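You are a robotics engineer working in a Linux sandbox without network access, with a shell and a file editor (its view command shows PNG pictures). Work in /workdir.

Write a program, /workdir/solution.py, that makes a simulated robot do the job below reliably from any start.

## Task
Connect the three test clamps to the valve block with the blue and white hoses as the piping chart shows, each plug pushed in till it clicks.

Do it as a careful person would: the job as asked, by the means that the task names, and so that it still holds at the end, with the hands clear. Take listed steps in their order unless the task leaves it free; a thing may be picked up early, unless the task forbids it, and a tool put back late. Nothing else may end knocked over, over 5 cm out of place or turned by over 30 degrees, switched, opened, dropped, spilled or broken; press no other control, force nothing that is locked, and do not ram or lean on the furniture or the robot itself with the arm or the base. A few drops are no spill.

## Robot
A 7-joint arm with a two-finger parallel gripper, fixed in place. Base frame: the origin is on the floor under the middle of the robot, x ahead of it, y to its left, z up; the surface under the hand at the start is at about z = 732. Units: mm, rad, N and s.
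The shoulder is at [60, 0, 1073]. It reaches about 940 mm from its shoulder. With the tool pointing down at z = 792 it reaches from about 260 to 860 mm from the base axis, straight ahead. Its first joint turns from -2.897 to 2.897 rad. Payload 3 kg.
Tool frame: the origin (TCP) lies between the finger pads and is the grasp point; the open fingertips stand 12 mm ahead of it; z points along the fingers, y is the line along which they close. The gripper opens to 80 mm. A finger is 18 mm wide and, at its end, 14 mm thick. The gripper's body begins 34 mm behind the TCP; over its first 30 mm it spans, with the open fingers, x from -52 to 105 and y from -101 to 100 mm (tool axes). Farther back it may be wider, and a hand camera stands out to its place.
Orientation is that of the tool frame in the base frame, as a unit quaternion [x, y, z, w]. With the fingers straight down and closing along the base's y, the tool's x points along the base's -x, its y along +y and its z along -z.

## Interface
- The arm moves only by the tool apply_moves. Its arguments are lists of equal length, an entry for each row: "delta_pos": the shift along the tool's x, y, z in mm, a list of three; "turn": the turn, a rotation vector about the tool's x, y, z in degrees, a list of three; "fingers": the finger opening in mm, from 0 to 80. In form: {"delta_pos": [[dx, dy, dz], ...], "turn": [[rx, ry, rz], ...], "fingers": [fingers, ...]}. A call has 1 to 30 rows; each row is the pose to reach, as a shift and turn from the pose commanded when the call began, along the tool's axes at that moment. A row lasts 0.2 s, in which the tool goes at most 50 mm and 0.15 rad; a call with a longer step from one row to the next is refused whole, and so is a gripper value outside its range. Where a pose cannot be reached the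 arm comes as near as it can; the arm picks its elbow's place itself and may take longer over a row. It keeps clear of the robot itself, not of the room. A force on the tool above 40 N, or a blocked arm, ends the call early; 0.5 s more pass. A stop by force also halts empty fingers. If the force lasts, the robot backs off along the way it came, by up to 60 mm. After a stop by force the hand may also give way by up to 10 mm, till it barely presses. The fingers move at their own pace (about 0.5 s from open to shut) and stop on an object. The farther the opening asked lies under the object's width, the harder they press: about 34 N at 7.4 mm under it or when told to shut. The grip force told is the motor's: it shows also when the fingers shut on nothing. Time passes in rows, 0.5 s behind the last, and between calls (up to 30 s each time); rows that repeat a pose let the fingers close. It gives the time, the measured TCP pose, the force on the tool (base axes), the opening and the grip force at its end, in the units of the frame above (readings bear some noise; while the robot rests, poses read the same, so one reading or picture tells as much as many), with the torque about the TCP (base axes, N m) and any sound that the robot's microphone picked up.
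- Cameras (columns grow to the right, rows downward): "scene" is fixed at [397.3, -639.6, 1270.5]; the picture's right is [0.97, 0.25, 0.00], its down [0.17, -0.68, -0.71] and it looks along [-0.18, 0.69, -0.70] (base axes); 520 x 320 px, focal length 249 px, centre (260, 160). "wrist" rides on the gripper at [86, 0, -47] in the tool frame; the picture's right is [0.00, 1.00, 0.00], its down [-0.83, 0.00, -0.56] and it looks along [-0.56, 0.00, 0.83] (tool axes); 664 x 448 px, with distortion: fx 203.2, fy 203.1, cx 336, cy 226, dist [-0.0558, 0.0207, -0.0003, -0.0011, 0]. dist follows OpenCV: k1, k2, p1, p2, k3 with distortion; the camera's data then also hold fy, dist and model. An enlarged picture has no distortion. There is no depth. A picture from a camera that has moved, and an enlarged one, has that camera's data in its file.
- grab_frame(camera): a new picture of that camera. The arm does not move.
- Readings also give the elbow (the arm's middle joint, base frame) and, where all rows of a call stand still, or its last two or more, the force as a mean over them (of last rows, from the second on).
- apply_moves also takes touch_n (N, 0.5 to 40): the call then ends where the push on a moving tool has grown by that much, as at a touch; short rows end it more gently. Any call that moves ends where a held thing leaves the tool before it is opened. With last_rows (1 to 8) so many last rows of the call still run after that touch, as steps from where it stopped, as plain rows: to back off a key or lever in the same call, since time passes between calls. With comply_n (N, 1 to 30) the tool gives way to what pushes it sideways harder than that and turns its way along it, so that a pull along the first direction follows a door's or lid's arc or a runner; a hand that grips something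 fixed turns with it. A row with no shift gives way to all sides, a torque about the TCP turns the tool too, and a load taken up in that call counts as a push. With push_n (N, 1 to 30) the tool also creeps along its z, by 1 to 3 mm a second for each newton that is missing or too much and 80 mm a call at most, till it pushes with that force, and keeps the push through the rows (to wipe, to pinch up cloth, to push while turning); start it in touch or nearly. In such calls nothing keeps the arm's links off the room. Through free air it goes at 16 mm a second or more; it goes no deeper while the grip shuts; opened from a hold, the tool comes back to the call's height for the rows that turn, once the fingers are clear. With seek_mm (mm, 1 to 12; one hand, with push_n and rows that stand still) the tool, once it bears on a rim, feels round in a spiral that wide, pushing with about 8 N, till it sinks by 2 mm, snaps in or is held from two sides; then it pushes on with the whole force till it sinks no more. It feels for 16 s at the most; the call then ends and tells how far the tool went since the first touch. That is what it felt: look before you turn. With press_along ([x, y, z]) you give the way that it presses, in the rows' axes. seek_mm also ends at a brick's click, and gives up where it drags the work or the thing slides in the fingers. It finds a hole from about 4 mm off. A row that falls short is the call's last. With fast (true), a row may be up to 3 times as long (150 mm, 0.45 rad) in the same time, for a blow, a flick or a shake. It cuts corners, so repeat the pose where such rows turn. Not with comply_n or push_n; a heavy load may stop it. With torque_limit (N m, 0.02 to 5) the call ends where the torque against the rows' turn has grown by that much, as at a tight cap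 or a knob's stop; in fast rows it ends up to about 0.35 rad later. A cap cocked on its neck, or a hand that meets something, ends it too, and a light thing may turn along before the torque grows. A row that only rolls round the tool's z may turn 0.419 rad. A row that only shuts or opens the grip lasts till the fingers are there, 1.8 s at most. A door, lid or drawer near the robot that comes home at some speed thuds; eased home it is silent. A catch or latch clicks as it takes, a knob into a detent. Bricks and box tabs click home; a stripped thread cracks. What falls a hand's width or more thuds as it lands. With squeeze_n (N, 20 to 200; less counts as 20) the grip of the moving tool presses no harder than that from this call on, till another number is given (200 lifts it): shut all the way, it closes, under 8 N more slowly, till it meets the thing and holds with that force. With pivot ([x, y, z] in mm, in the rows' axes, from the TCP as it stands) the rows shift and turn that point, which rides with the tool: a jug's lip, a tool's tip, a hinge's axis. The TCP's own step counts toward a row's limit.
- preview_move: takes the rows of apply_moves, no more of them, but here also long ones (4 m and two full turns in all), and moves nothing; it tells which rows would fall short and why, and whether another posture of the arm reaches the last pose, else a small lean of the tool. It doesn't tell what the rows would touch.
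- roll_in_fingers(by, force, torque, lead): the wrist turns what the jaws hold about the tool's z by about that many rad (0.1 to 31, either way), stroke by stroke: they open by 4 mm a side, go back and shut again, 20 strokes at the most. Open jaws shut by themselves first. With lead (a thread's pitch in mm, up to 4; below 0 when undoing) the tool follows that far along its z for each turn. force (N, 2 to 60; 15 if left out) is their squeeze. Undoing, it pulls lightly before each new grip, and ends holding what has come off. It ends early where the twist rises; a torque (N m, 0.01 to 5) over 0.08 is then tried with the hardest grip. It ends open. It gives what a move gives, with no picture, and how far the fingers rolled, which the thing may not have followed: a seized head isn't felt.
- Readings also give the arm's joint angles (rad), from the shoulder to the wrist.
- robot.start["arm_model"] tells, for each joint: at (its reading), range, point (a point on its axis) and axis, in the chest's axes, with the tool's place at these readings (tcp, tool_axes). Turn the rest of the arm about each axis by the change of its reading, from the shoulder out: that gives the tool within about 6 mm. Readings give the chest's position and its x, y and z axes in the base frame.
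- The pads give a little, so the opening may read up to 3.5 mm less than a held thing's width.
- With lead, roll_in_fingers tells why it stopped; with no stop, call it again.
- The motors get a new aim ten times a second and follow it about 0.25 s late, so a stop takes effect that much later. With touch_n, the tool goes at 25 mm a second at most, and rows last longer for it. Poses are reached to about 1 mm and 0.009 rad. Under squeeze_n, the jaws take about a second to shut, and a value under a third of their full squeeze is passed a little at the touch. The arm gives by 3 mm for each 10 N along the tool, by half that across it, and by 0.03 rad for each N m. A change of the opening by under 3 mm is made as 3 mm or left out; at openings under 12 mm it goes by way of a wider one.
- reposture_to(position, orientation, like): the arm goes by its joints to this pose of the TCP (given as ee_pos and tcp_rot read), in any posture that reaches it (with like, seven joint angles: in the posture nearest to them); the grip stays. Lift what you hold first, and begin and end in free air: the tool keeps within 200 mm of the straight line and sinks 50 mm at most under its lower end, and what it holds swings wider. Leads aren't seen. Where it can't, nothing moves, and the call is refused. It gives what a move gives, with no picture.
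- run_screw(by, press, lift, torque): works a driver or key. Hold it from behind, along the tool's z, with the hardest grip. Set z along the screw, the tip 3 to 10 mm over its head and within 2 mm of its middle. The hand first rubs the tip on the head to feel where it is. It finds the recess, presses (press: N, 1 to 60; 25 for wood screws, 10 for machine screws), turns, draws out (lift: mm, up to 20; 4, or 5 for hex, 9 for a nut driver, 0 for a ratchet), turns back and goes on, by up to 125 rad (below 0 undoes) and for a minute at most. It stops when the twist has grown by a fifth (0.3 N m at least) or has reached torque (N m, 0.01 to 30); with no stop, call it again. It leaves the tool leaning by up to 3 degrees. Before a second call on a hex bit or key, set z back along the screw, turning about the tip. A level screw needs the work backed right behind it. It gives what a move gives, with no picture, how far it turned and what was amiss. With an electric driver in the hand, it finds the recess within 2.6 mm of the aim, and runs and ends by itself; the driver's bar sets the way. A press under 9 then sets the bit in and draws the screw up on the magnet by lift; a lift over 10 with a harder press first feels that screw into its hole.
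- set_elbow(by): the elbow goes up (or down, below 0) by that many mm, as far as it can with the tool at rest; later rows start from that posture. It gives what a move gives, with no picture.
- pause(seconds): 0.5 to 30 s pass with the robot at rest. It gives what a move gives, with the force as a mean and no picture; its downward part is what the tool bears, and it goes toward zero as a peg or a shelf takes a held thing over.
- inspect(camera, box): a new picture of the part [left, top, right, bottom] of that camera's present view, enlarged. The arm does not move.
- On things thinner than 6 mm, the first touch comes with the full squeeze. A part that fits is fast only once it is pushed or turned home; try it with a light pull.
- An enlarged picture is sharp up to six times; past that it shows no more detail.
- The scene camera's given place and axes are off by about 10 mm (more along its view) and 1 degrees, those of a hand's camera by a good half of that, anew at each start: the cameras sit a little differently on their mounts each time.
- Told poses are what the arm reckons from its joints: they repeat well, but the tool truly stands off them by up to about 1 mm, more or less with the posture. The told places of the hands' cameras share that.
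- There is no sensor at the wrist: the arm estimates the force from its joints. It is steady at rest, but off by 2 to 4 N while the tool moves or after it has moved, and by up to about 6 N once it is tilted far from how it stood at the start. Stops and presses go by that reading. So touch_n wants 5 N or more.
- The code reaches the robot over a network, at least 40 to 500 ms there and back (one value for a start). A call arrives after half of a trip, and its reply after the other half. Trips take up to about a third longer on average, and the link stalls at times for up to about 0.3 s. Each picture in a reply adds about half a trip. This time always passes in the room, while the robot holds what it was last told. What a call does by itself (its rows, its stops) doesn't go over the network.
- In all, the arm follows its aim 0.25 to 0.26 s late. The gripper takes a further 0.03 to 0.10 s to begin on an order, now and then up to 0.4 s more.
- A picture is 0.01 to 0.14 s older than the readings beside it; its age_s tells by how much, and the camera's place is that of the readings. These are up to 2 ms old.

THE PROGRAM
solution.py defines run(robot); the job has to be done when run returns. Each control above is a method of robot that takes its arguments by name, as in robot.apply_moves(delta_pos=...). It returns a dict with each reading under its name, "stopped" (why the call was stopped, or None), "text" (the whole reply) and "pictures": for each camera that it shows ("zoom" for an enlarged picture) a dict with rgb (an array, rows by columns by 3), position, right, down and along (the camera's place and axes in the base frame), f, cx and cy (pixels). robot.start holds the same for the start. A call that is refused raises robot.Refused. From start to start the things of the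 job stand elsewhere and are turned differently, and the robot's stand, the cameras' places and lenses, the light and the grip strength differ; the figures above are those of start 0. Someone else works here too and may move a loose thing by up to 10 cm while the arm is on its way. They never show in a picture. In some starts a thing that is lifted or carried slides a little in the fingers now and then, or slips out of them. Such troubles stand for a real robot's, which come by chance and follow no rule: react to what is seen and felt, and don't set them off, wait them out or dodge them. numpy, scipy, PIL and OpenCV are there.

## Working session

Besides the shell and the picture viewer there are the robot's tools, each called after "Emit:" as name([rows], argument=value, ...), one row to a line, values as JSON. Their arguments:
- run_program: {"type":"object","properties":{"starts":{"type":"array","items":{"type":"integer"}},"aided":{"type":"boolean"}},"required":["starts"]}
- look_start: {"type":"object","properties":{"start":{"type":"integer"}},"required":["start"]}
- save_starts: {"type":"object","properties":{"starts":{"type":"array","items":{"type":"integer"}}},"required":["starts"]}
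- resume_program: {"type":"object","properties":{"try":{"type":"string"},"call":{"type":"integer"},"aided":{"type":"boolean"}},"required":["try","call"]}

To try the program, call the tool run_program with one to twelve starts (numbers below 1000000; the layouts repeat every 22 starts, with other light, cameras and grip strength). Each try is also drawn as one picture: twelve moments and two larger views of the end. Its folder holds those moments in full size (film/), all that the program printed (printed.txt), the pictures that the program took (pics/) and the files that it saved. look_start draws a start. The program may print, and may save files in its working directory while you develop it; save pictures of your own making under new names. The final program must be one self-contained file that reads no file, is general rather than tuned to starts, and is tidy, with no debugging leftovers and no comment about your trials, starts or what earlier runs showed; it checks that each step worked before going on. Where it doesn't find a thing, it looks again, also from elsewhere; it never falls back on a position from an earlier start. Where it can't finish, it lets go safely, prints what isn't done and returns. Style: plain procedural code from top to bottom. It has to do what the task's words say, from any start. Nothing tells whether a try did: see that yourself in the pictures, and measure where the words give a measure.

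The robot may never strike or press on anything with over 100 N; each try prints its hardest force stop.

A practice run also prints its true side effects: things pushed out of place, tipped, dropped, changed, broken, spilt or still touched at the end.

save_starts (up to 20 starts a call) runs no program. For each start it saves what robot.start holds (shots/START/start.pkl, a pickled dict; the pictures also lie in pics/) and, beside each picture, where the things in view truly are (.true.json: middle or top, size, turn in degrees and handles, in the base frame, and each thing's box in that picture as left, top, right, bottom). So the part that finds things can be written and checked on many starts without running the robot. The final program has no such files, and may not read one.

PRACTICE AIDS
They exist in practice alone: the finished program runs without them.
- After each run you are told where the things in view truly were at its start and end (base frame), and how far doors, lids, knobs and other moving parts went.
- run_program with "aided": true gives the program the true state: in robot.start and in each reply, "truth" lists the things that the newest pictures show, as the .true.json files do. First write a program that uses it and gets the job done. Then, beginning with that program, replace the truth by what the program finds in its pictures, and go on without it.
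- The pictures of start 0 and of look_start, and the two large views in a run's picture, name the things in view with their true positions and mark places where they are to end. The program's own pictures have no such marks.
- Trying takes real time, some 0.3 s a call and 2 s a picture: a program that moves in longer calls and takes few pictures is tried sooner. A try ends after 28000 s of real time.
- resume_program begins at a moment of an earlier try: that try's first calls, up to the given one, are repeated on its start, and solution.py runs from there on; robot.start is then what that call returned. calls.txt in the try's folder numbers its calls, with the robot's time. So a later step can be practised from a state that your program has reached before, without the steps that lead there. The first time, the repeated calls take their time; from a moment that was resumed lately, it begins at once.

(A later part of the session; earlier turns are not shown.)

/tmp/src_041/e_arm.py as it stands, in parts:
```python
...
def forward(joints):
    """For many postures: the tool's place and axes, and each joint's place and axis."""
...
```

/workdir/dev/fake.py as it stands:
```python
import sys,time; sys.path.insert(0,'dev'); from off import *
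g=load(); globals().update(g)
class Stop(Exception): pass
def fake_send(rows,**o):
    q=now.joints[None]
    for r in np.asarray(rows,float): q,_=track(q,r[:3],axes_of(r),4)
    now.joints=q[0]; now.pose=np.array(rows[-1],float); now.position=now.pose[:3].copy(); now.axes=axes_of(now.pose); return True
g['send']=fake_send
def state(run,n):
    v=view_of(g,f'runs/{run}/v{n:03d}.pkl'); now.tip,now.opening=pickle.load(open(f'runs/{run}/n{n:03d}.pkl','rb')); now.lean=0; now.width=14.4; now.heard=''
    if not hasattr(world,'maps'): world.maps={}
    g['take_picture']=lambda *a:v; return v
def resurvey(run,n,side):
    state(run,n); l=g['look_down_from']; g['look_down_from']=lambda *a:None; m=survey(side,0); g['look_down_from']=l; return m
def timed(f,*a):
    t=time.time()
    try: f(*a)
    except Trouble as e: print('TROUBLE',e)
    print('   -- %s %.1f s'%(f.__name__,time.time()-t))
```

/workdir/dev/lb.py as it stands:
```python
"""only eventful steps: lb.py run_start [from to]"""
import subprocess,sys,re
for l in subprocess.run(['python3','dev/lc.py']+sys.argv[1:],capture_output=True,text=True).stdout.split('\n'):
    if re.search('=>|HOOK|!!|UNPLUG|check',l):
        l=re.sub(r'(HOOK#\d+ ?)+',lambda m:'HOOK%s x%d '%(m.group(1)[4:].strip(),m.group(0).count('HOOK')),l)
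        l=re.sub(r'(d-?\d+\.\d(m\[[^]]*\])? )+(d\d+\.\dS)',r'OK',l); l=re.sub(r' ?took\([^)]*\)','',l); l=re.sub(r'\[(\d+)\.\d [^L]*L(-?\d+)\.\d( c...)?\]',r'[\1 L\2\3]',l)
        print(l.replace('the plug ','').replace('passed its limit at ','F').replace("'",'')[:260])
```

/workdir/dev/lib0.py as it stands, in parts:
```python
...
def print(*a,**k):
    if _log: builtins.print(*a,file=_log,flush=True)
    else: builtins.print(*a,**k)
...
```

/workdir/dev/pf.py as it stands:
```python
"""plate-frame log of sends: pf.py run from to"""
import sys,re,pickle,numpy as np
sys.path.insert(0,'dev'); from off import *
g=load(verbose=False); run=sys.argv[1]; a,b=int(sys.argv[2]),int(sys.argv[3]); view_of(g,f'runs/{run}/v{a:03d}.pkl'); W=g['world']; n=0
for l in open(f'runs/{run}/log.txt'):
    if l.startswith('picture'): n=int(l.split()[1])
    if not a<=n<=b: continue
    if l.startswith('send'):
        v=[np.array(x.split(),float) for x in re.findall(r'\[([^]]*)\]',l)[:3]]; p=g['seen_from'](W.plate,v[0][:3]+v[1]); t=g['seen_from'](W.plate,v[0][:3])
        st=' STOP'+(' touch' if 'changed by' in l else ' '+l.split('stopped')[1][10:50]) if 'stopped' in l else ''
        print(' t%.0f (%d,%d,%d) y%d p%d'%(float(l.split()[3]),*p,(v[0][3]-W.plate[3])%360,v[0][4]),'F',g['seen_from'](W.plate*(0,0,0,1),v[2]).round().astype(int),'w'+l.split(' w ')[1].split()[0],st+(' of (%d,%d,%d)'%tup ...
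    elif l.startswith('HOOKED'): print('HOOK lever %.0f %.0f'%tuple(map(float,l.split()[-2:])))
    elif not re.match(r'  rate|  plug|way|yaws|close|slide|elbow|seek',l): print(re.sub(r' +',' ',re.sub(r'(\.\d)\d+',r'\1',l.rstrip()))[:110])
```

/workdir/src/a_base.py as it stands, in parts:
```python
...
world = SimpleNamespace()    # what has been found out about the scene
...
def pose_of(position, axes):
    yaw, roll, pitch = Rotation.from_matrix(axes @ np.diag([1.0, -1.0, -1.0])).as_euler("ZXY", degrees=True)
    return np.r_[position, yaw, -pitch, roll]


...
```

View /workdir/v/a.png

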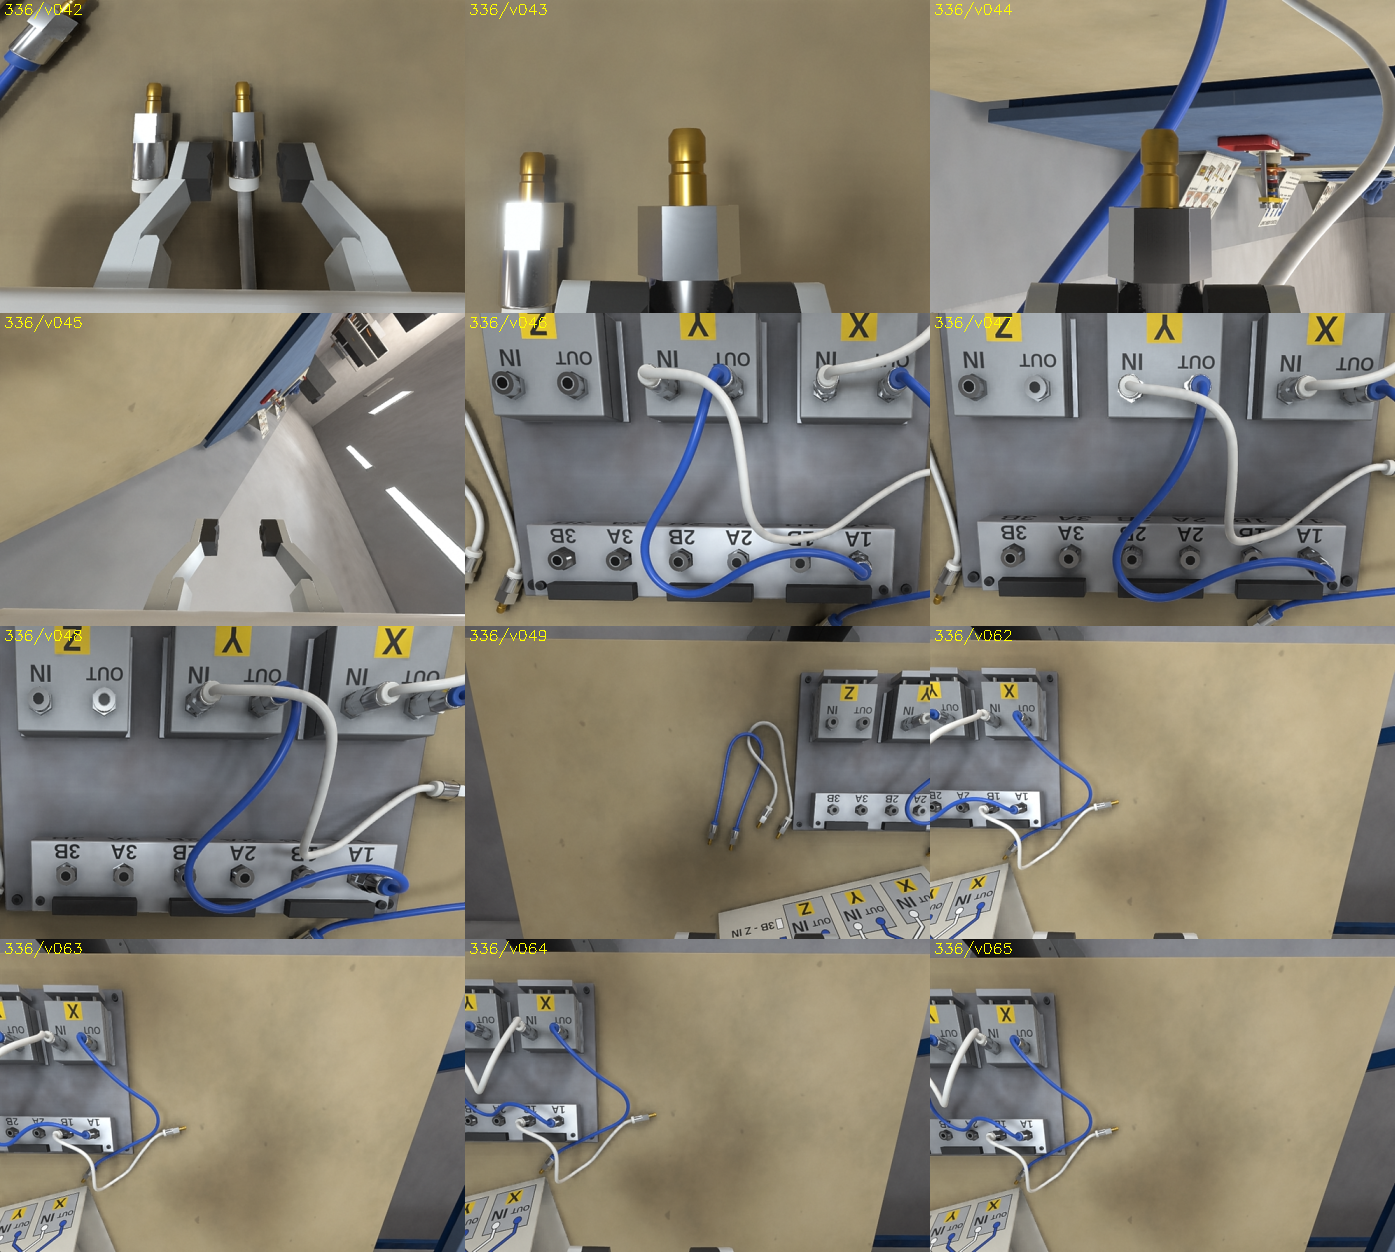

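```bash
cd /workdir; awk '/^picture 44/,/^picture 46/' runs/041_start336/log.txt | cut -c1-330 | tail -22 | head -12; grep -c "no way" runs/04[1]*/log.txt runs/038*/log.txt; grep -h -A1 "no way" runs/041*/log.txt runs/038*/log.txt | cut -c1-200 | head -50
```

```text
way 8 of 24 cost 5.9 step 0.18 margin 0.87 ends [-0.04  0.38  0.73  1.47 -0.1   1.58  0.69]
send 21 t 472.1 to [ 563.32  343.8  1134.56 -179.8    14.05    0.  ] err [  45.28  -88.9  -200.06] F [ -7.8  -9.9 -13.8] w 29.4 q [-0.75  0.65  1.07  2.18  1.22  0.57 -1.61] stopped in row 4: the force on the tool passed its limit at 47 N (the readings are from after the stop); the commanded pose is now the measured one 
TROUBLE the hand was held up on its way
send 3 t 474.3 to [ 608.6   254.9   934.5  -119.45  -58.84  -38.87] err [ 0.5 -0.6 -0.2] F [ -7.28 -10.21 -13.54] w 29.4 q [-0.75  0.64  1.07  2.18  1.22  0.57 -1.6 ]  
send 9 t 476.8 to [ 605.18  232.31  985.52 -119.45  -58.84  -38.87] err [ -0.18  -0.31 -37.02] F [-3.1 -2.5 -5.5] w 29.4 q [-0.83  0.59  1.09  2.22  1.24  0.64 -1.62] stopped in row 6: the force on the tool changed by as much as was asked; the commanded pose now lies on the row's line, as far along as the tool got 
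send 3 t 479.1 to [ 598.95  226.71  935.84 -119.07  -60.21  -39.04] err [0.85 1.99 1.76] F [-0.46  0.05  1.15] w 29.4 q [-0.83  0.59  1.08  2.23  1.23  0.63 -1.62]  
HOOKED [-3.2  -2.8  -6.7   0.25 -0.13 -0.04] [-2.74 -2.85 -7.85] [ 0.34 -0.25 -0.08] 54.010865472643836 -4.213016701027014
send 12 t 480.8 to [ 632.96  287.89  985.52 -119.07  -60.21  -39.04] err [-25.56 -47.19 -46.32] F [-4.  -4.1 -3.3] w 29.4 q [-0.79  0.62  1.08  2.2   1.24  0.61 -1.63] stopped in row 3: the force on the tool changed by as much as was asked; the commanded pose now lies on the row's line, as far along as the tool got 
send 3 t 483.1 to [ 599.02  232.32  930.   -119.4   -59.98  -38.76] err [-0.62  1.28  2.3 ] F [-1.09  0.4   1.34] w 29.4 q [-0.81  0.61  1.08  2.23  1.24  0.61 -1.65]  
HOOKED [-4.1  -4.1  -4.5   0.17 -0.11  0.06] [-3.01 -4.5  -5.84] [ 0.35 -0.34 -0.09] 81.9109231391086 -6.700935514319703
way 0 of 18 cost -31.5 step 0.35 margin 0.52 ends [-1.39 -0.03  1.76  2.25  0.69  0.57 -1.21]
SHRUG -90.0
runs/041_start332/log.txt:72
runs/041_start334/log.txt:22
runs/041_start335/log.txt:1
runs/041_start336/log.txt:62
runs/041_start337/log.txt:0
runs/041_start339/log.txt:24
runs/041_start342/log.txt:5
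runs/041_start343/log.txt:4
runs/041_start344/log.txt:0
runs/041_start345/log.txt:14
runs/041_start347/log.txt:9
runs/041_start349/log.txt:2
runs/038_start221/log.txt:0
runs/038_start222/log.txt:2
runs/038_start223/log.txt:0
runs/038_start224/log.txt:46
runs/038_start226/log.txt:28
runs/038_start229/log.txt:24
runs/038_start230/log.txt:5
runs/038_start231/log.txt:0
runs/038_start233/log.txt:25
runs/038_start239/log.txt:5
runs/038_start240/log.txt:1
runs/038_start241/log.txt:1
no way miss 0.0582724929188086 []
spot [  80.  -450.    16.3] 0.21785949600602686
--
no way miss 2.5118889915003737e-05 [(1, 9, np.float64(1.23)), (1, 9, np.float64(1.23)), (1, 9, np.float64(1.24)), (1, 8, np.float64(1.24)), (1, 9, np.float64(1.23))]
way 8 of 12 cost 0.9 step 0.08 margin 0.81 ends [1.29 0.92 0.15 1.62 0.55 1.21 0.58]
--
no way miss 0.00011567635032333956 [(-13, 32, np.float64(1.22)), (-13, 32, np.float64(1.22)), (-13, 32, np.float64(1.22)), (-13, 32, np.float64(1.22)), (-13, 32, np.float64(1.22))]
no way miss 0.00010979545057816448 [(-3, 32, np.float64(1.22)), (-3, 32, np.float64(1.22)), (-3, 32, np.float64(1.22)), (-3, 32, np.float64(1.22)), (-3, 32, np.float64(1.22))]
no way miss 0.00010891692460483876 [(-6, 32, np.float64(1.22)), (-6, 32, np.float64(1.22)), (-6, 32, np.float64(1.22)), (-6, 32, np.float64(1.22)), (-6, 32, np.float64(1.22))]
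no way miss 0.00011513874281944659 [(-6, 32, np.float64(1.22)), (-6, 32, np.float64(1.22)), (-6, 32, np.float64(1.22)), (-6, 32, np.float64(1.22)), (-6, 32, np.float64(1.22))]
no way miss 0.00011620506574694211 [(-23, 32, np.float64(1.22)), (-23, 32, np.float64(1.22)), (-23, 32, np.float64(1.22)), (-23, 32, np.float64(1.22)), (-23, 32, np.float64(1.22))]
no way miss 0.00011076751587002278 [(0, 32, np.float64(1.22)), (0, 32, np.float64(1.22)), (0, 32, np.float64(1.22)), (0, 32, np.float64(1.22)), (0, 32, np.float64(1.22))]
no way miss 0.00011459172819106145 [(-24, 32, np.float64(1.22)), (-24, 32, np.float64(1.22)), (-24, 32, np.float64(1.22)), (-24, 32, np.float64(1.22)), (-24, 32, np.float64(1.22))]
no way miss 0.00010809794505653064 [(-24, 32, np.float64(1.22)), (-24, 32, np.float64(1.22)), (-24, 32, np.float64(1.22)), (-24, 33, np.float64(1.22)), (-24, 32, np.float64(1.22))]
no way miss 0.00011672592197869317 [(-24, 32, np.float64(1.22)), (-24, 32, np.float64(1.22)), (-24, 32, np.float64(1.22)), (-24, 32, np.float64(1.22)), (-24, 32, np.float64(1.22))]
no way miss 0.00011167877205484186 [(-1, 32, np.float64(1.22)), (-1, 32, np.float64(1.22)), (-1, 32, np.float64(1.22)), (-1, 32, np.float64(1.22)), (-1, 32, np.float64(1.22))]
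way 1 of 12 cost 1.0 step 0.08 margin 1.11 ends [ 0.64  0.38 -0.16  1.36 -0.03  1.69 -0.29]
--
no way miss 5.075634188563715e-05 [(-15, 33, np.float64(1.36)), (-15, 32, np.float64(1.36)), (-15, 32, np.float64(1.36)), (-15, 33, np.float64(1.36)), (-15, 32, np.float64(1.36))]
no way miss 0.00016585622083623605 [(-15, 32, np.float64(1.36)), (-15, 32, np.float64(1.36)), (-15, 32, np.float64(1.36)), (-15, 32, np.float64(1.36)), (-15, 32, np.float64(1.36))]
no way miss 0.00014541789048273232 [(-2, 32, np.float64(1.36)), (-2, 32, np.float64(1.36)), (-2, 32, np.float64(1.36)), (-2, 32, np.float64(1.36)), (-2, 32, np.float64(1.36))]
no way miss 5.0219345204158236e-05 [(-25, 33, np.float64(1.36)), (-25, 33, np.float64(1.36)), (-25, 33, np.float64(1.36)), (-25, 33, np.float64(1.36)), (-25, 32, np.float64(1.36))]
no way miss 0.00019006261263263322 [(-33, 32, np.float64(1.36)), (-33, 32, np.float64(1.36)), (-33, 32, np.float64(1.36)), (-33, 32, np.float64(1.36)), (-33, 32, np.float64(1.36))]
no way miss 4.938172622579323e-05 [(-33, 32, np.float64(1.36)), (-33, 32, np.float64(1.36)), (-33, 32, np.float64(1.36)), (-33, 33, np.float64(1.36)), (-33, 32, np.float64(1.36))]
no way miss 0.18818057113650996 []
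no way miss 0.00021779689116618864 [(-41, 32, np.float64(1.36)), (-41, 32, np.float64(1.36)), (-41, 32, np.float64(1.36)), (-41, 32, np.float64(1.36)), (-41, 32, np.float64(1.36))]
no way miss 0.0001389900574681086 [(-5, 30, np.float64(1.36)), (-5, 30, np.float64(1.36)), (-5, 30, np.float64(1.36)), (-5, 30, np.float64(1.36)), (-5, 30, np.float64(1.36))]
no way miss 5.094739941527038e-05 [(-14, 29, np.float64(1.36)), (-14, 29, np.float64(1.36)), (-14, 29, np.float64(1.36)), (-14, 29, np.float64(1.36)), (-14, 29, np.float64(1.36))]
way 3 of 12 cost 1.0 step 0.06 margin 1.25 ends [1.3  0.37 0.15 1.36 0.   1.49 0.65]
--
no way miss 0.0002168453982337421 [(-11, 32, np.float64(1.27)), (-11, 32, np.float64(1.27)), (-11, 32, np.float64(1.27)), (-11, 32, np.float64(1.27)), (-11, 32, np.float64(1.27))]
no way miss 0.00019790836031700082 [(-2, 32, np.float64(1.28)), (-2, 32, np.float64(1.28)), (-2, 32, np.float64(1.28)), (-2, 32, np.float64(1.28)), (-2, 32, np.float64(1.28))]
no way miss 0.00019610619788131852 [(-7, 32, np.float64(1.29)), (-7, 32, np.float64(1.29)), (-7, 32, np.float64(1.29)), (-7, 32, np.float64(1.29)), (-7, 32, np.float64(1.29))]
no way miss 0.00021904488358335234 [(-22, 32, np.float64(1.27)), (-22, 32, np.float64(1.27)), (-22, 32, np.float64(1.27)), (-22, 32, np.float64(1.26)), (-22, 32, np.float64(1.27))]
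no way miss 0.00021467155201690058 [(-7, 32, np.float64(1.27)), (-7, 32, np.float64(1.27)), (-7, 32, np.float64(1.27)), (-7, 32, np.float64(1.27)), (-7, 32, np.float64(1.27))]
no way miss 0.00020017389621973931 [(-1, 32, np.float64(1.28)), (-1, 32, np.float64(1.28)), (-1, 32, np.float64(1.28)), (-1, 32, np.float64(1.28)), (-1, 32, np.float64(1.28))]
no way miss 0.00019482260937683395 [(-23, 33, np.float64(1.29)), (-23, 33, np.float64(1.29)), (-23, 33, np.float64(1.29)), (-23, 33, np.float64(1.29)), (-23, 33, np.float64(1.29))]
no way miss 0.00021252999317511546 [(-23, 32, np.float64(1.27)), (-23, 32, np.float64(1.27)), (-23, 32, np.float64(1.27)), (-23, 32, np.float64(1.27)), (-23, 32, np.float64(1.27))]
no way miss 0.00020248558791061876 [(-2, 32, np.float64(1.28)), (-2, 32, np.float64(1.28)), (-2, 32, np.float64(1.28)), (-2, 32, np.float64(1.28)), (-2, 32, np.float64(1.28))]
no way miss 0.00021714244003015885 [(-19, 30, np.float64(1.27)), (-19, 30, np.float64(1.27)), (-19, 30, np.float64(1.27)), (-19, 30, np.float64(1.27)), (-19, 31, np.float64(1.27))]
way 1 of 12 cost 0.8 step 0.08 margin 1.23 ends [ 0.83  0.06 -0.15  1.8  -0.03  1.66 -0.1 ]
--
no way miss 0.00021700084086146516 [(-17, 32, np.float64(1.26)), (-17, 32, np.float64(1.27)), (-17, 32, np.float64(1.26)), (-17, 32, np.float64(1.26)), (-17, 32, np.float64(1.27))]
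no way miss 0.00020150906150976313 [(-2, 33, np.float64(1.28)), (-2, 33, np.float64(1.28)), (-2, 33, np.float64(1.28)), (-2, 33, np.float64(1.28)), (-2, 33, np.float64(1.28))]
no way miss 0.00020313220404102991 [(-9, 33, np.float64(1.28)), (-9, 33, np.float64(1.28)), (-9, 33, np.float64(1.28)), (-9, 33, np.float64(1.28)), (-9, 33, np.float64(1.28))]
no way miss 0.00021240217280996395 [(-12, 32, np.float64(1.26)), (-12, 32, np.float64(1.26)), (-12, 32, np.float64(1.26)), (-12, 32, np.float64(1.26)), (-12, 32, np.float64(1.27))]
no way miss 0.00021540309869932576 [(-16, 32, np.float64(1.26)), (-16, 32, np.float64(1.27)), (-16, 32, np.float64(1.26)), (-16, 32, np.float64(1.26)), (-16, 32, np.float64(1.27))]
no way miss 0.00019859263248213132 [(-2, 33, np.float64(1.28)), (-2, 33, np.float64(1.28)), (-2, 33, np.float64(1.28)), (-2, 33, np.float64(1.28)), (-2, 33, np.float64(1.28))]
no way miss 0.00019604044812776016 [(-4, 33, np.float64(1.29)), (-4, 33, np.float64(1.29)), (-4, 33, np.float64(1.29)), (-4, 33, np.float64(1.29)), (-4, 33, np.float64(1.29))]
no way miss 0.00020484375297300092 [(-12, 33, np.float64(1.28)), (-12, 33, np.float64(1.28)), (-12, 33, np.float64(1.28)), (-12, 33, np.float64(1.28)), (-12, 33, np.float64(1.28))]
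```

```bash
cd /workdir; awk '/^picture 44/,/^picture 45/' runs/041_start336/log.txt | cut -c1-330 | tail -7; grep -h "^elbow" runs/041*/log.txt runs/038*/log.txt | awk '{print $NF}' | sort | uniq -c; grep -h -B2 "^elbow" runs/041*/log.txt runs/038*/log.txt | grep "no way" | cut -c1-200
```

```text
send 1 t 454.5 to [ 384.1   136.5   810.2  -114.8   -42.14    0.  ] err [ 0.  -0.1  0.1] F [1.9 1.3 2.5] w 14.3 q [ 0.68  0.12 -0.38  2.82  2.07  0.65 -2.84]  
send 3 t 455.9 to [ 384.1   136.5   810.2  -114.8   -42.14    0.  ] err [-1.  -0.4  0. ] F [-0.61  1.31  3.04] w 29.4 q [ 0.68  0.12 -0.38  2.82  2.06  0.65 -2.83]  
send 21 t 466.8 to [ 363.04   90.93  985.52 -114.8   -42.14    0.  ] err [-1.04 -0.03 -0.82] F [-1.8  0.   0.5] w 29.4 q [-1.76  1.07  2.02  2.72  2.36 -0.57 -3.41]  
===== X IN 2B white X IN
no way miss 2.5950364636732184 []
elbow 470.3 [-0.75  0.73  1.08  2.16  1.31  0.55 -1.67] [  66.27  -55.5  -200.89] the force on the tool passed its limit at 62 N (the readings are from after the stop); the commanded pose is now the measured one
picture 45
    167 None
      1 one
no way miss 2.373648891813265 []
no way miss 2.4705894345970374 []
no way miss 2.561269428239051 []
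no way miss 2.5950364636732184 []
no way miss 2.5532670320860973 []
no way miss 2.5525295039761287 []
no way miss 2.553550968310192 []
no way miss 2.357890368358106 []
no way miss 2.508574733472939 []
no way miss 2.507161356328838 []
no way miss 2.5285134099580056 []
no way miss 2.547772503565608 []
no way miss 2.3534785279041666 []
no way miss 2.3836818474349766 []
no way miss 2.566118654302751 []
no way miss 2.361074485801628 []
no way miss 2.541922921937231 []
no way miss 2.5416151828737408 []
no way miss 0.15089817926571236 []
no way miss 2.373955153472496 []
no way miss 2.547201294519972 []
no way miss 2.575781326668246 []
```

```bash
cd /workdir; cat > dev/t27.py <<'E'
exec(open('dev/fake.py').read())
state('041_start336',44)
print(world.arm.low,world.arm.high,world.arm.at)
q=np.array([[-1.76,1.07,2.02,2.72,2.36,-0.57,-3.41],[0.68,0.12,-0.38,2.82,2.06,0.65,-2.83]])
t,R,P,A=forward(q); print(t,[pose_of(t[k],R[k]) for k in (0,1)]); print(P)
E
python3 dev/t27.py; grep -h -B3 "^no way miss 2\.[3-6]" runs/041*/log.txt runs/038*/log.txt | grep "^send 2[01]" | sed 's/err.*F/F/' | cut -c1-200
```

```text
[-2.86 -1.73 -2.86  0.1  -2.86 -0.58 -3.65] [2.86 1.73 2.86 3.04 2.86 3.12 2.08] [ 0.44 -0.5  -0.95  2.56 -0.5   0.95 -0.14]
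[[360.86  88.99 981.78]
 [381.8  139.09 809.84]] [array([ 360.86,   88.99,  981.78, -114.85,  -41.72,   -0.07]), array([ 381.8 ,  139.09,  809.84, -114.22,  -42.06,   -0.04])]
[[[  60.     -0.2  1073.2 ]
  [  60.     -0.2  1073.2 ]
  [   7.9  -272.5  1224.9 ]
  [  84.07 -269.55 1256.31]
  [ 351.02   11.52 1192.79]
  [ 351.02   11.52 1192.79]
  [ 333.01   28.59 1056.45]]

 [[  60.     -0.2  1073.2 ]
  [  60.     -0.2  1073.2 ]
  [  89.44   23.62 1386.95]
  [ 167.77   47.66 1377.77]
  [ 325.99   80.33 1019.73]
  [ 325.99   80.33 1019.73]
  [ 354.4    78.    884.12]]]
send 21 t 328.5 to [ 362.85  137.41  985.52 -114.8   -43.      0.  ] F [-0.4 -0.5  1.1] w 29.4 q [ 1.51 -1.04 -1.05  2.76  2.2  -0.51 -3.09]  
send 21 t 466.8 to [ 363.04   90.93  985.52 -114.8   -42.14    0.  ] F [-1.8  0.   0.5] w 29.4 q [-1.76  1.07  2.02  2.72  2.36 -0.57 -3.41]  
```

```bash
cd /workdir; python3 dev/pf.py 041_start336 63 71 | grep -v "^ t.* p22 \|^ t.* p1[0-9] " | cut -c1-200 | head -60; sed -n 270,278p src/g_job.py
```

```text
picture 63
doubts []
unplug X OUT 320.0
 t691 (-20,103,144) y319 p-43 F [1 1 0] w29.4 
 t695 (-55,135,93) y319 p-43 F [3 2 2] w29.0  STOP touch of (-60,136,89)
TROUBLE the plug in port X OUT could not be gripped
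 t698 (-55,134,94) y320 p-42 F [4 4 3] w28.7 
 t706 (-43,121,263) y320 p-42 F [0 0 0] w29.4 
===== X OUT 2A blue X OUT
picture 64
doubts []
picture 65
doubts []
unplug X OUT 290.0
 t722 (-47,83,143) y289 p-43 F [ 1  1 -1] w29.4 
 t725 (-54,106,120) y289 p-43 F [ 1 -1  9] w29.4  STOP touch of (-64,134,89)
TROUBLE the plug in port X OUT could not be gripped
 t727 (-54,105,120) y289 p-43 F [1 0 8] w29.4 
 t734 (-51,89,262) y289 p-43 F [1 1 0] w29.4 
===== X OUT 2A blue X OUT
picture 66
doubts []
picture 67
doubts []
unplug X OUT 320.0
 t750 (-22,104,142) y319 p-43 F [ 0  1 -1] w29.4 
 t753 (-44,122,111) y319 p-43 F [ 2 -1  4] w29.4  STOP touch of (-60,136,89)
TROUBLE the plug in port X OUT could not be gripped
 t756 (-44,122,111) y320 p-42 F [ 2 -1  3] w29.4 
 t761 (-33,110,207) y320 p-42 F [ 0 -3 -6] w29.0  STOP touch of (-31,111,264)
 t763 (-33,104,195) y320 p-42 F [ 0  0 -1] w29.4 
HOOK lever 34 2
===== X OUT 2A blue X OUT
picture 68
doubts []
picture 69
doubts []
unplug X OUT 290.0
 t786 (-44,87,145) y289 p-43 F [-1  1  0] w29.4 
 t788 (-53,110,120) y289 p-43 F [ 1 -3  5] w29.4  STOP touch of (-64,134,89)
TROUBLE the plug in port X OUT could not be gripped
 t790 (-53,110,119) y290 p-43 F [ 1 -3  5] w29.4 
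 t797 (-49,95,262) y290 p-43 F [ 1  1 -1] w29.4 
===== X OUT 2A blue X OUT
picture 70
doubts []
picture 71
doubts []
unplug X OUT 320.0
 t813 (-22,105,141) y319 p-43 F [-1  0 -1] w29.4 
 t816 (-43,123,111) y319 p-43 F [ 3 -2  4] w28.7  STOP touch of (-60,136,89)
TROUBLE the plug in port X OUT could not be gripped
 t819 (-43,123,111) y320 p-43 F [ 3 -2  3] w28.7 
 t824 (-34,111,208) y320 p-43 F [-1 -2 -6] w28.0  STOP touch of (-30,112,264)
 t826 (-35,107,196) y320 p-42 F [ 1  0 -1] w28.3 
HOOK lever 2 6
===== X OUT 2A blue X OUT


def free_end(maps, colour, anchor):
    """The free plug of the hose that hangs from the anchor port, in a list, or nothing where that is in doubt."""
    def doubt(plug):
        lay_there = any(np.linalg.norm(plug.tip - old.tip) < 25 and abs(wrap(plug.yaw - old.yaw)) < 35 for old in world.loose)
        paired = plug.mate is not None and plug.mate.mate is plug
        return 2 * lay_there + 1.5 * paired + min(np.linalg.norm((plug.tip - world.laid)[:2]) / 100, 1.2)
```

```bash
cd /workdir; for s in 332 334 335 339 342 343 345 347 349; do echo "== $s"; python3 dev/lb.py 041_start$s | cut -c1-210; done
```

```text
== 332
#53 t638 Z OUT 3A blue -: => no blue hose was found that can be taken
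#81 t931 Z IN 3B white Z IN: aside#81 aside#82 #86[37 L3] #87[38 L5] OK check []
== 334
#37 t411 X IN 2B white -: #41[39 L-0] XIN,y295,t90 #42[39 L2] OK HOOK#42 x2 SHRUG
#53 t663 Z OUT 3A blue 3A: UNPLUG#54 !!pop@#55 #56[40 L3] ZOUT,y330,t-80 #57[39 L1] OK
#63 t806 Z IN 3B white -: aside#63 !!F40@#63 => the fingers did not close on a hose
#69 t889 Z IN 3B white 3B: aside#69 !!left the tool@#72 => slipped out
#73 t942 Z IN 3B white 3B: #76[38 L1] #77[40 L4] OK check []
== 335
#23 t225 1B Y IN white 1B: aside#23 => is not where it was seen
#44 t500 X IN 2B white -: #48[37 L1] XIN,y300,t90 #49[38 L3] d3.7 d10.1 d10.9 d13.7 #50[36 L5] OK HOOK#50 x2 SHRUG
#51 t616 X IN 2B white X IN: !!F40@#53 #54[43 L3] => was taken badly
#55 t644 X IN 2B white X IN: !!left the tool@#57 => slipped out
#68 t788 Z OUT 3A blue 3A: aside#68 aside#69 aside#70 UNPLUG#71 !!pop@#72 #73[39 L1] ZOUT,y330,t-80 #74[40 L1] OK
#86 t1071 Z IN 3B white 3B: !!left the tool@#88 => slipped out
#89 t1095 Z IN 3B white 3B: #92[38 L1] #93[40 L4] OK check []
== 339
#12 t83 1A Y OUT blue 1A: => was taken badly
#60 t770 Z OUT 3A blue Z OUT: UNPLUG#61 !!pop@#62 #63[40 L2] ZOUT,y340,t-80 #64[40 L-0] OK
#75 t981 Z IN 3B white 3B: aside#75 aside#76 #80[37 L-0] #81[38 L2] OK check []
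== 342
#12 t77 1A Y OUT blue 1A: #15[38 L5] #16[39 L5] d0.2 d5.1m[-2.70.8] d9.4 d9.8 d14.0 HOOK#16 x1 #17[38 L2] OK
#18 t181 1B Y IN white -: aside#18 #22[37 L-0] 1B,y300,t85 #23[40 L-44 c0.5] #24[38 L5] d0.5 d6.1m[-4.30.3] d10.5 d11.8 d14.9 #25[34 L3] d4.1 d9.6 d10.5 d12.0 d12.9 !!left the tool@#25 => slipped out over port 
#26 t319 1B Y IN white -: #29[37 L-2] 1B,y245,t120 !!F44@#29 => was held up or lost on its way
#30 t366 1B Y IN white -: !!left the tool@#32 => slipped out
#38 t448 1B Y IN white 1B: aside#38 => is not where it was seen
#41 t490 1B Y IN white 1B: => is not where it was seen
#43 t507 1B Y IN white 1B: aside#43 !!left the tool@#43 UNPLUG#44 !!pop@#45 #46[40 L-3] 1B,y245,t120 #47[40 L-1] OK
#53 t653 X OUT 2A blue -: aside#53 aside#54 aside#55 => the fingers did not close on a hose
#62 t831 X OUT 2A blue X OUT: #65[40 L-3] #66[42 L0] d1.3 d14.0m[3.32.7] #67[40 L8] d0.3 d12.4m[5.01.0] #68[40 L7] d0.2 d3.8m[-3.30.7] d5.8 d6.2 d6.8 d8.0 d9.2 => did not click into port 2A
#91 t1279 Z OUT 3A blue Z OUT: aside#91 aside#92 #96[43 L-9] => was taken badly
#107 t1494 Z IN 3B white 3B: aside#107 aside#108 #112[37 L-1] #113[38 L-0] OK check []
== 343
#29 t340 X OUT 2A blue -: aside#29 #33[39 L0] XOUT,y290,t85 #34[41 L-2] OK HOOK#34 x2 SHRUG
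#35 t446 X OUT 2A blue X OUT: => the fingers met something beside the plug
#53 t715 Z OUT 3A blue -: #56[39 L-5] ZOUT,y210,t-90 !!left the tool@#56 => was held up or lost on its way
#57 t747 Z OUT 3A blue -: aside#57 aside#58 aside#59 aside#60 => no blue hose was found that can be taken
#61 t874 Z OUT 3A blue -: aside#61 !!thud@#61 #65[38 L-4] ZOUT,y210,t-90 #66[39 L-7] OK
#67 t972 Z OUT 3A blue Z OUT: #70[22 L7] => was taken badly
#83 t1173 Z IN 3B white Z IN: #86[38 L-5] => was held up or lost on its way HOOK#86 x2 SHRUG HOOK#86 x2 
#87 t1254 Z IN 3B white Z IN: !!F43@#91 => the fingers did not close on a plug
#92 t1286 Z IN 3B white Z IN: #95[39 L-4] #96[42 L-4] d-0.2 d12.5m[10.20.4] #97[42 L-2] OK check []
== 345
#23 t228 1B Y IN white 1B: aside#23 UNPLUG#24 !!pop@#25 #26[41 L-0] 1B,y300,t100 #27[41 L-2] OK
#45 t597 X IN 2B white -: #49[38 L0] XIN,y240,t85 #50[39 L0] d4.0 d8.9 d9.1 d10.0 d11.2 d11.8 #51[37 L-1] d3.6 d9.3 d9.5 d9.6 d10.0 d10.4 #52[36 L-1] d0.1 d7.5m[-0.91.3] d7.9 d8.0 d8.8 d9.7 d9.8 => did not clic
#53 t767 X IN 2B white -: => the fingers met something beside the plug
#55 t789 X IN 2B white -: #58[38 L0] XIN,y290,t90 #59[39 L1] d-3.3 d9.2m[-2.10.1] d10.8 d11.4 d12.6 d13.5 d14.5 #60[35 L-0] OK HOOK#60 x2 SHRUG
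#61 t918 X IN 2B white X IN: aside#61 => the fingers did not close on a hose
#62 t941 X IN 2B white X IN: aside#62 #66[38 L-3] #67[40 L-1] OK HOOK#67 x1 
#83 t1233 Z IN 3B white Z IN: #86[37 L0] #87[39 L2] OK check []
== 347
#38 t456 X IN 2B white -: #42[38 L1] XIN,y245,t85 #43[40 L2] d2.4 d8.2m[-0.2-0.0] d9.8 d10.9 d13.9 #44[38 L1] OK HOOK#44 x3 SHRUG HOOK#44 x3 SHRUG
#45 t613 X IN 2B white X IN: => the fingers met something beside the plug
#60 t865 Z OUT 3A blue Z OUT: aside#60 aside#61 aside#62 UNPLUG#63 !!pop@#64 #65[41 L2] ZOUT,y245,t-90 #66[40 L-0] OK
#79 t1207 Z IN 3B white Z IN: #82[35 L4] #83[36 L6] OK check []
== 349
#12 t76 1A Y OUT blue 1A: aside#12 #16[42 L-2] #17[43 L-0] d0.8 d9.1m[5.20.8] d11.0 d13.1 d17.6 HOOK#17 x1 #18[37 L0] d3.1 d10.0 d11.6 d14.5 #19[34 L3] OK
#57 t674 Z OUT 3A blue 3A: aside#57 aside#58 aside#59 UNPLUG#60 !!pop@#61 !!left the tool@#61 => the hose from port 3A could not be lifted out
#62 t780 Z OUT 3A blue -: aside#62 #67[38 L-1] 3A,y280,t-85 !!left the tool@#67 => was held up or lost on its way
#75 t923 Z OUT 3A blue 3A: aside#75 UNPLUG#76 !!pop@#77 #78[39 L0] ZOUT,y330,t-80 #79[39 L0] OK
#94 t1225 Z IN 3B white 3B: #97[38 L-1] #98[40 L2] OK check []
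```

```bash
cd /workdir; for s in 221 222 223 224 226 229 230 231 233 239 240 241; do echo "== $s"; python3 dev/lb.py 038_start$s | cut -c1-190; done; python3 dev/t23.py -1 | tail -30 | cut -c1-200
```

```text
== 221
#12 t82 1A Y OUT blue 1A: #15[44 L-2] => was taken badly
#70 t794 Z IN 3B white Z IN: #73[36 L1] #74[38 L4] OK check []
== 222
#26 t267 1B Y IN white 1B: => was taken badly
#29 t302 1B Y IN white 1B: #32[43 L-18] => was taken badly
#33 t331 1B Y IN white 1B: => the fingers met something beside the plug
#35 t354 1B Y IN white 1B: UNPLUG#36 !!pop@#37 #38[40 L-2] 1B,y300,t105 #39[40 L-4] OK
#83 t993 Z IN 3B white Z IN: aside#83 aside#84 #88[38 L-4] #89[39 L-5] OK check []
== 223
#17 t137 1B Y IN white -: aside#17 !!F40@#17 #21[38 L0] 1B,y245,t90 #22[39 L1] OK
#69 t820 Z IN 3B white Z IN: #72[40 L-0] #73[41 L5] OK check []
== 224
#27 t263 X OUT 2A blue -: #30[38 L0] XOUT,y250,t85 #31[40 L-2] d1.0 d8.6m[-0.3-0.0] d10.3 d11.4 d14.5 #32[37 L-0] d5.2 d13.6 HOOK#32 x1 #33[37 L-0] OK
#45 t488 X IN 2B white X IN: #48[51 L-21] => was taken badly
#59 t659 Z OUT 3A blue 3A: UNPLUG#60 !!pop@#61 #62[41 L-5] 3A,y225,t-70 #63[39 L-9] d-0.7 d-0.3m[-1.7-1.5] #64[41 L-4] OK
#65 t765 Z OUT 3A blue 3A: UNPLUG#66 !!pop@#67 #68[39 L-4] 3A,y225,t-75 #69[39 L-1] OK
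#83 t1030 Z IN 3B white 3B: aside#83 #87[36 L1] #88[39 L2] OK check []
== 226
#17 t143 1B Y IN white -: #20[38 L-2] 1B,y245,t90 #21[39 L2] OK HOOK#21 x2 
#27 t283 X OUT 2A blue -: aside#27 #31[38 L-1] XOUT,y250,t85 #32[39 L-2] OK !!F40@#32
#44 t537 X IN 2B white X IN: #47[38 L-4] #48[40 L-4] d-3.4 d-3.0m[0 L-3] d-4.8 d1.8m[-2.2-2.1 ] #50[36 L-6] d-4.8 d-4.5m[1.50.2] => did not click into port 2B
#51 t666 X IN 2B white X IN: aside#51 #55[38 L-4] #56[39 L-0] d-3.4 d9.6m[-1.00.3] d11.2 d11.6 d11.6 d11.8 d11.5 #57[37 L-4] d0.3 d8.7m[1 L-1] d0.7 d8.9m[1.1 -0.2] d10.2 !!F40@#58 => did not
#59 t870 X IN 2B white X IN: #62[39 L-19] => was taken badly
#63 t901 X IN 2B white X IN: #66[38 L-1] #67[39 L-2] d-3.6 d8.5m[1 L-5] d-0.1 d7.5m[2 L-6] d-5.3 => did not click into port 2B
#70 t1076 X IN 2B white X IN: #73[37 L-1] #74[39 L-0] d5.5 d9.2 d9.9 d11.1 d12.0 d12.9 #75[34 L2] d6.7 d8.7 d9.0 d9.4 d9.7 d10.3 #76[33 L-0] d-5.0 => did not click into port 2B !!blocked (fo
#77 t1232 X IN 2B white X IN: => is not where it was seen
#79 t1256 X IN 2B white X IN: #82[39 L-0] #83[40 L1] d0.5 d7.7m[-0.2-0.2] d7.9 d7.9 d9.7 d10.4 d11.2 #84[39 L-0] d3.8 d9.7 d9.8 d10.3 d10.8 d10.9 #85[38 L-3] d1.2 d7.8m[1.40.1] d9.2 d9.6 d10
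#86 t1454 X IN 2B white X IN: aside#86 !!left the tool@#86 aside#87 #92[45 L0] => was taken badly
#93 t1555 X IN 2B white X IN: #97[38 L-3] #98[40 L-4] d3.6 d9.3 d9.4 d10.0 d11.5 d12.6 #99[37 L0] d5.8 d9.0 d9.3 d9.3 d9.6 d10.8 #100[35 L-5] d0.1 d7.7m[2.2 -0.1] d8.8 d8.8 d9.1 d9.5 d10.4 =
#101 t1750 X IN 2B white X IN: aside#101 #105[45 L-6] => was taken badly
#106 t1822 X IN 2B white X IN: aside#106 aside#107 #112[39 L-4] #113[42 L-2] d5.5 d10.5 d11.0 d11.4 d12.5 d13.9 #114[38 L-0] d3.6 d9.7 d9.8 d10.4 d10.5 d10.8 #115[38 L2] d2.6 d9.6 d10.0 d10.
#116 t2078 X IN 2B white X IN: #119[38 L-2] #120[40 L-0] d5.6 d10.8 d11.1 d11.4 d11.8 d12.8 #121[38 L0] d5.0 d10.0 d10.2 d10.5 d10.9 d11.5 #122[37 L-4] d2.8 d9.3 d9.4 d9.9 d9.9 d10.4 => did 
#123 t2259 X IN 2B white X IN: aside#123 #128[40 L0 c0.5] #129[42 L-6] d-3.8 d-1.4m[0 L-0] d-3.8 d9.0m[-0.10.1] d9.9 d10.9 d11.4 d12.2 d13.1 #131[36 L-5] d0.7 d9.0m[3.2 -0.4] d9.7 d10.3 d11.
#132 t2478 X IN 2B white X IN: aside#132 #136[38 L-1] #137[39 L-2] d0.5 d9.1m[1 L-2] d0.8 d8.6m[2 L-2] d-0.2 d8.2m[3.5 -1.0] d9.0 d9.3 d10.4 d10.7 d11.4 => did not click into port 2B
#140 t2721 X IN 2B white X IN: #143[37 L-2] #144[39 L-0] d5.3 d9.5 d10.2 d11.5 d12.4 d12.9 #145[36 L-0] d4.3 d9.7 d9.9 d9.9 d10.3 d11.1 #146[35 L-0] d3.7 d9.7 d10.0 d10.5 d11.0 d11.7 => did 
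#158 t3072 Z OUT 3A blue 3A: UNPLUG#159 !!pop@#160 #161[41 L5] 3A,y345,t-105 #162[40 L0] OK
#169 t3255 Z IN 3B white -: #172[44 L-0 c0.3] => was taken badly
#173 t3284 Z IN 3B white -: #176[45 L0 c0.5] => was taken badly
== 229
#12 t82 1A Y OUT blue 1A: aside#12 #16[39 L-19] => was taken badly
#17 t138 1A Y OUT blue 1A: #20[40 L-21] => was taken badly
#65 t742 Z OUT 3A blue 3A: UNPLUG#66 !!pop@#67 #68[39 L-0] 3A,y240,t-75 #69[38 L-4] OK
#76 t902 Z IN 3B white -: aside#76 #80[38 L0] 3B,y215,t-75 !!left the tool@#80 => was held up or lost on its way
#87 t1024 Z IN 3B white 3B: aside#87 #91[36 L-0] #92[37 L2] OK check []
== 230
#19 t135 1B Y IN white -: #22[45 L0 c0.4] => was taken badly
#28 t216 1B Y IN white 1B: => is not where it was seen
#31 t234 1B Y IN white 1B: #35[40 L0] !!left the tool@#35 => was held up or lost on its way
#66 t681 Z OUT 3A blue -: #69[39 L-2] ZOUT,y205,t-55 #70[41 L-2] d1.2 d14.0m[4 L4] d-0.1 d8.0m[2 L-1] d-0.3 d12.5m[-6.02.6] => did not click into port Z OUT !!thud@#72
#79 t882 Z OUT 3A blue Z OUT: aside#79 aside#80 aside#81 #85[47 L-2] => was taken badly
#97 t1137 Z IN 3B white Z IN: #100[39 L-2] #101[42 L5] OK check []
== 231
#12 t81 1A Y OUT blue 1A: #15[44 L0] => was taken badly
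#16 t115 1A Y OUT blue 1A: #19[45 L-11] => was taken badly
#26 t256 1B Y IN white -: aside#26 #30[37 L0] 1B,y245,t95 #31[19 L-44 c0.0] #32[38 L3] OK HOOK#32 x2 
#33 t357 1B Y IN white 1B: !!F40@#35 #36[44 L3] => was taken badly
#42 t461 X OUT 2A blue -: aside#42 !!thud@#42 #46[37 L0] XOUT,y250,t105 #47[37 L5] OK
#80 t992 Z IN 3B white Z IN: #83[37 L0] #84[38 L6] OK check []
== 233
#12 t73 1A Y OUT blue 1A: UNPLUG#13 !!pop@#14 #15[41 L1] 1A,y300,t85 #16[40 L-1] OK
#34 t382 X OUT 2A blue -: aside#34 #38[40 L-4] XOUT,y300,t85 #39[42 L-5] OK HOOK#39 x2 SHRUG
#45 t556 X IN 2B white -: #49[39 L-3] XIN,y245,t85 #50[40 L-44 c0.3] #51[41 L-1] d0.8 d13.9m[-0.74.4] #52[42 L-44 c0.4] #53[38 L11] => has shifted in the fingers
#69 t844 Z OUT 3A blue 3A: UNPLUG#70 !!pop@#71 #72[40 L-3] 3A,y225,t-70 #73[39 L-3] OK
#74 t908 Z OUT 3A blue 3A: UNPLUG#75 !!pop@#76 #77[39 L-5] 3A,y225,t-75 #78[40 L-2] OK
#91 t1158 Z IN 3B white Z IN: #94[38 L-2] #95[40 L0] OK check []
== 239
#23 t214 1B Y IN white 1B: => is not where it was seen
#42 t411 X IN 2B white -: #46[38 L-2] XIN,y245,t85 #47[39 L5] d0.3 d12.7m[2.82.4] #48[37 L7] d-0.6 d11.6m[2.73.2] d12.2 d12.3 d12.2 d12.4 d12.9 #49[36 L10] => has shifted in the fingers
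#55 t571 X IN 2B white X IN: UNPLUG#56 !!pop@#57 #58[39 L-2] XIN,y245,t90 #59[39 L-0] OK
#60 t642 X IN 2B white X IN: => is not where it was seen
#62 t658 X IN 2B white X IN: => is not where it was seen
#64 t674 X IN 2B white X IN: #67[44 L-3] => was taken badly
#68 t701 X IN 2B white X IN: aside#68 #72[46 L-5] => was taken badly
#73 t767 X IN 2B white X IN: => is not where it was seen
#84 t865 Z OUT 3A blue -: #87[40 L0] 3A,y225,t-75 #88[42 L-1] d1.8 d14.1m[5.41.7] #89[40 L2] d0.1 d7.9m[0 L1] OK
#91 t967 Z OUT 3A blue 3A: aside#91 aside#92 aside#93 UNPLUG#94 !!pop@#95 #96[40 L-5] 3A,y225,t-80 #97[40 L-5] OK
#109 t1266 Z IN 3B white 3B: #112[38 L-1] #113[41 L1] OK check []
== 240
#17 t149 1B Y IN white -: aside#17 !!F40@#17 #21[37 L2] 1B,y245,t75 #22[38 L0] OK
#51 t618 Z OUT 3A blue -: #54[38 L-17] 3A,y195,t-75 #55[39 L1] d2.6 d7.7 d8.1 !!F40@#55 #56[38 L2] d3.1 !!F40@#56 #57[38 L-0] d2.2 d8.0m[-0.51.3] d8.4 d9.7 !!F40@#57 => did not click into po
#68 t842 Z IN 3B white -: #71[39 L13] => was taken badly
#77 t924 Z IN 3B white Z IN: #80[38 L4] #81[39 L4] OK check []
== 241
#68 t844 Z IN 3B white Z IN: #71[38 L1] #72[40 L4] OK check []
Z IN  y195 t -80 221#70  tip   12 -312 dir -104 | along 187 left  -22 took
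Z IN  y195 t -80 223#69  tip   53 -353 dir  -77 | along 235 left   12 took
Z IN  y195 t -80 231#80  tip    4 -380 dir  -99 | along 253 left  -41 took
Z IN  y210 t -85 233#91  tip   11 -396 dir  -96 | along 289 left   -8 took
Z IN  y210 t -80 222#83  tip  -68 -244 dir -131 | along 125 left  -85 aside
Z IN  y210 t -80 230#97  tip  -56 -317 dir -117 | along 199 left  -85 took
Z IN  y210 t -80 332#81  tip  -77 -241 dir -132 | along 119 left  -93 aside
Z IN  y225 t -85 343#83  tip   -4 -319 dir  -99 | along 227 left   -6 took
Z IN  y225 t -80 345#83  tip   33 -342 dir  -91 | along 255 left    6 took
Z IN  y225 t -80 347#79  tip   26 -306 dir  -97 | along 218 left    6 took
Z OUT y190 t -90 241#56  tip  -13 -340 dir -105 | along 258 left  -15 took
Z OUT y190 t -85 221#59  tip   -6 -328 dir -106 | along 245 left  -29 took
Z OUT y190 t -85 223#56  tip   35 -304 dir  -89 | along 224 left   14 aside
Z OUT y205 t -90 240#63  tip    2 -300 dir  -78 | along 236 left    5 took
Z OUT y205 t -85 126#55  tip    7 -326 dir -100 | along 262 left  -12 took
Z OUT y205 t -55 128#57  tip   45 -299 dir -109 | along 220 left  -95 aside
Z OUT y205 t -55 231#70  tip  135 -293 dir  -66 | along 267 left  -18 took
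Z OUT y210 t -90 230#79  tip  -28 -250 dir -124 | along 191 left  -21 aside
Z OUT y210 t -90 343#67  tip  -20 -429 dir  -85 | along 370 left  -14 took
Z OUT y220 t -75 222#71  tip   66 -266 dir  -81 | along 231 left   20 aside
Z OUT y240 t -80 345#73  tip   -2 -313 dir -103 | along 281 left  -19 took
Z OUT y245 t -90 347#67  tip -106 -320 dir  -78 | along 289 left  -69 took
Z OUT y315 t -85 339#60  tip  -98 -262 dir  -65 | along 218 left   -1 unplug
Z OUT y330 t -80 332#71  tip  -76 -360 dir  -73 | along 305 left   -1 took
Z OUT y330 t -80 334#58  tip  -38 -337 dir  -62 | along 290 left   40 took
Z OUT y330 t -80 335#75  tip  -41 -326 dir  -94 | along 278 left   39 took
Z OUT y330 t -80 342#91  tip  -95 -298 dir  -73 | along 241 left   -9 aside
Z OUT y330 t -80 347#60  tip  -91 -282 dir  -80 | along 226 left   -3 aside
Z OUT y330 t -80 349#80  tip   20 -323 dir  -67 | along 286 left   99 took
Z OUT y340 t -80 339#65  tip  -87 -304 dir  -73 | along 238 left    5 took
```

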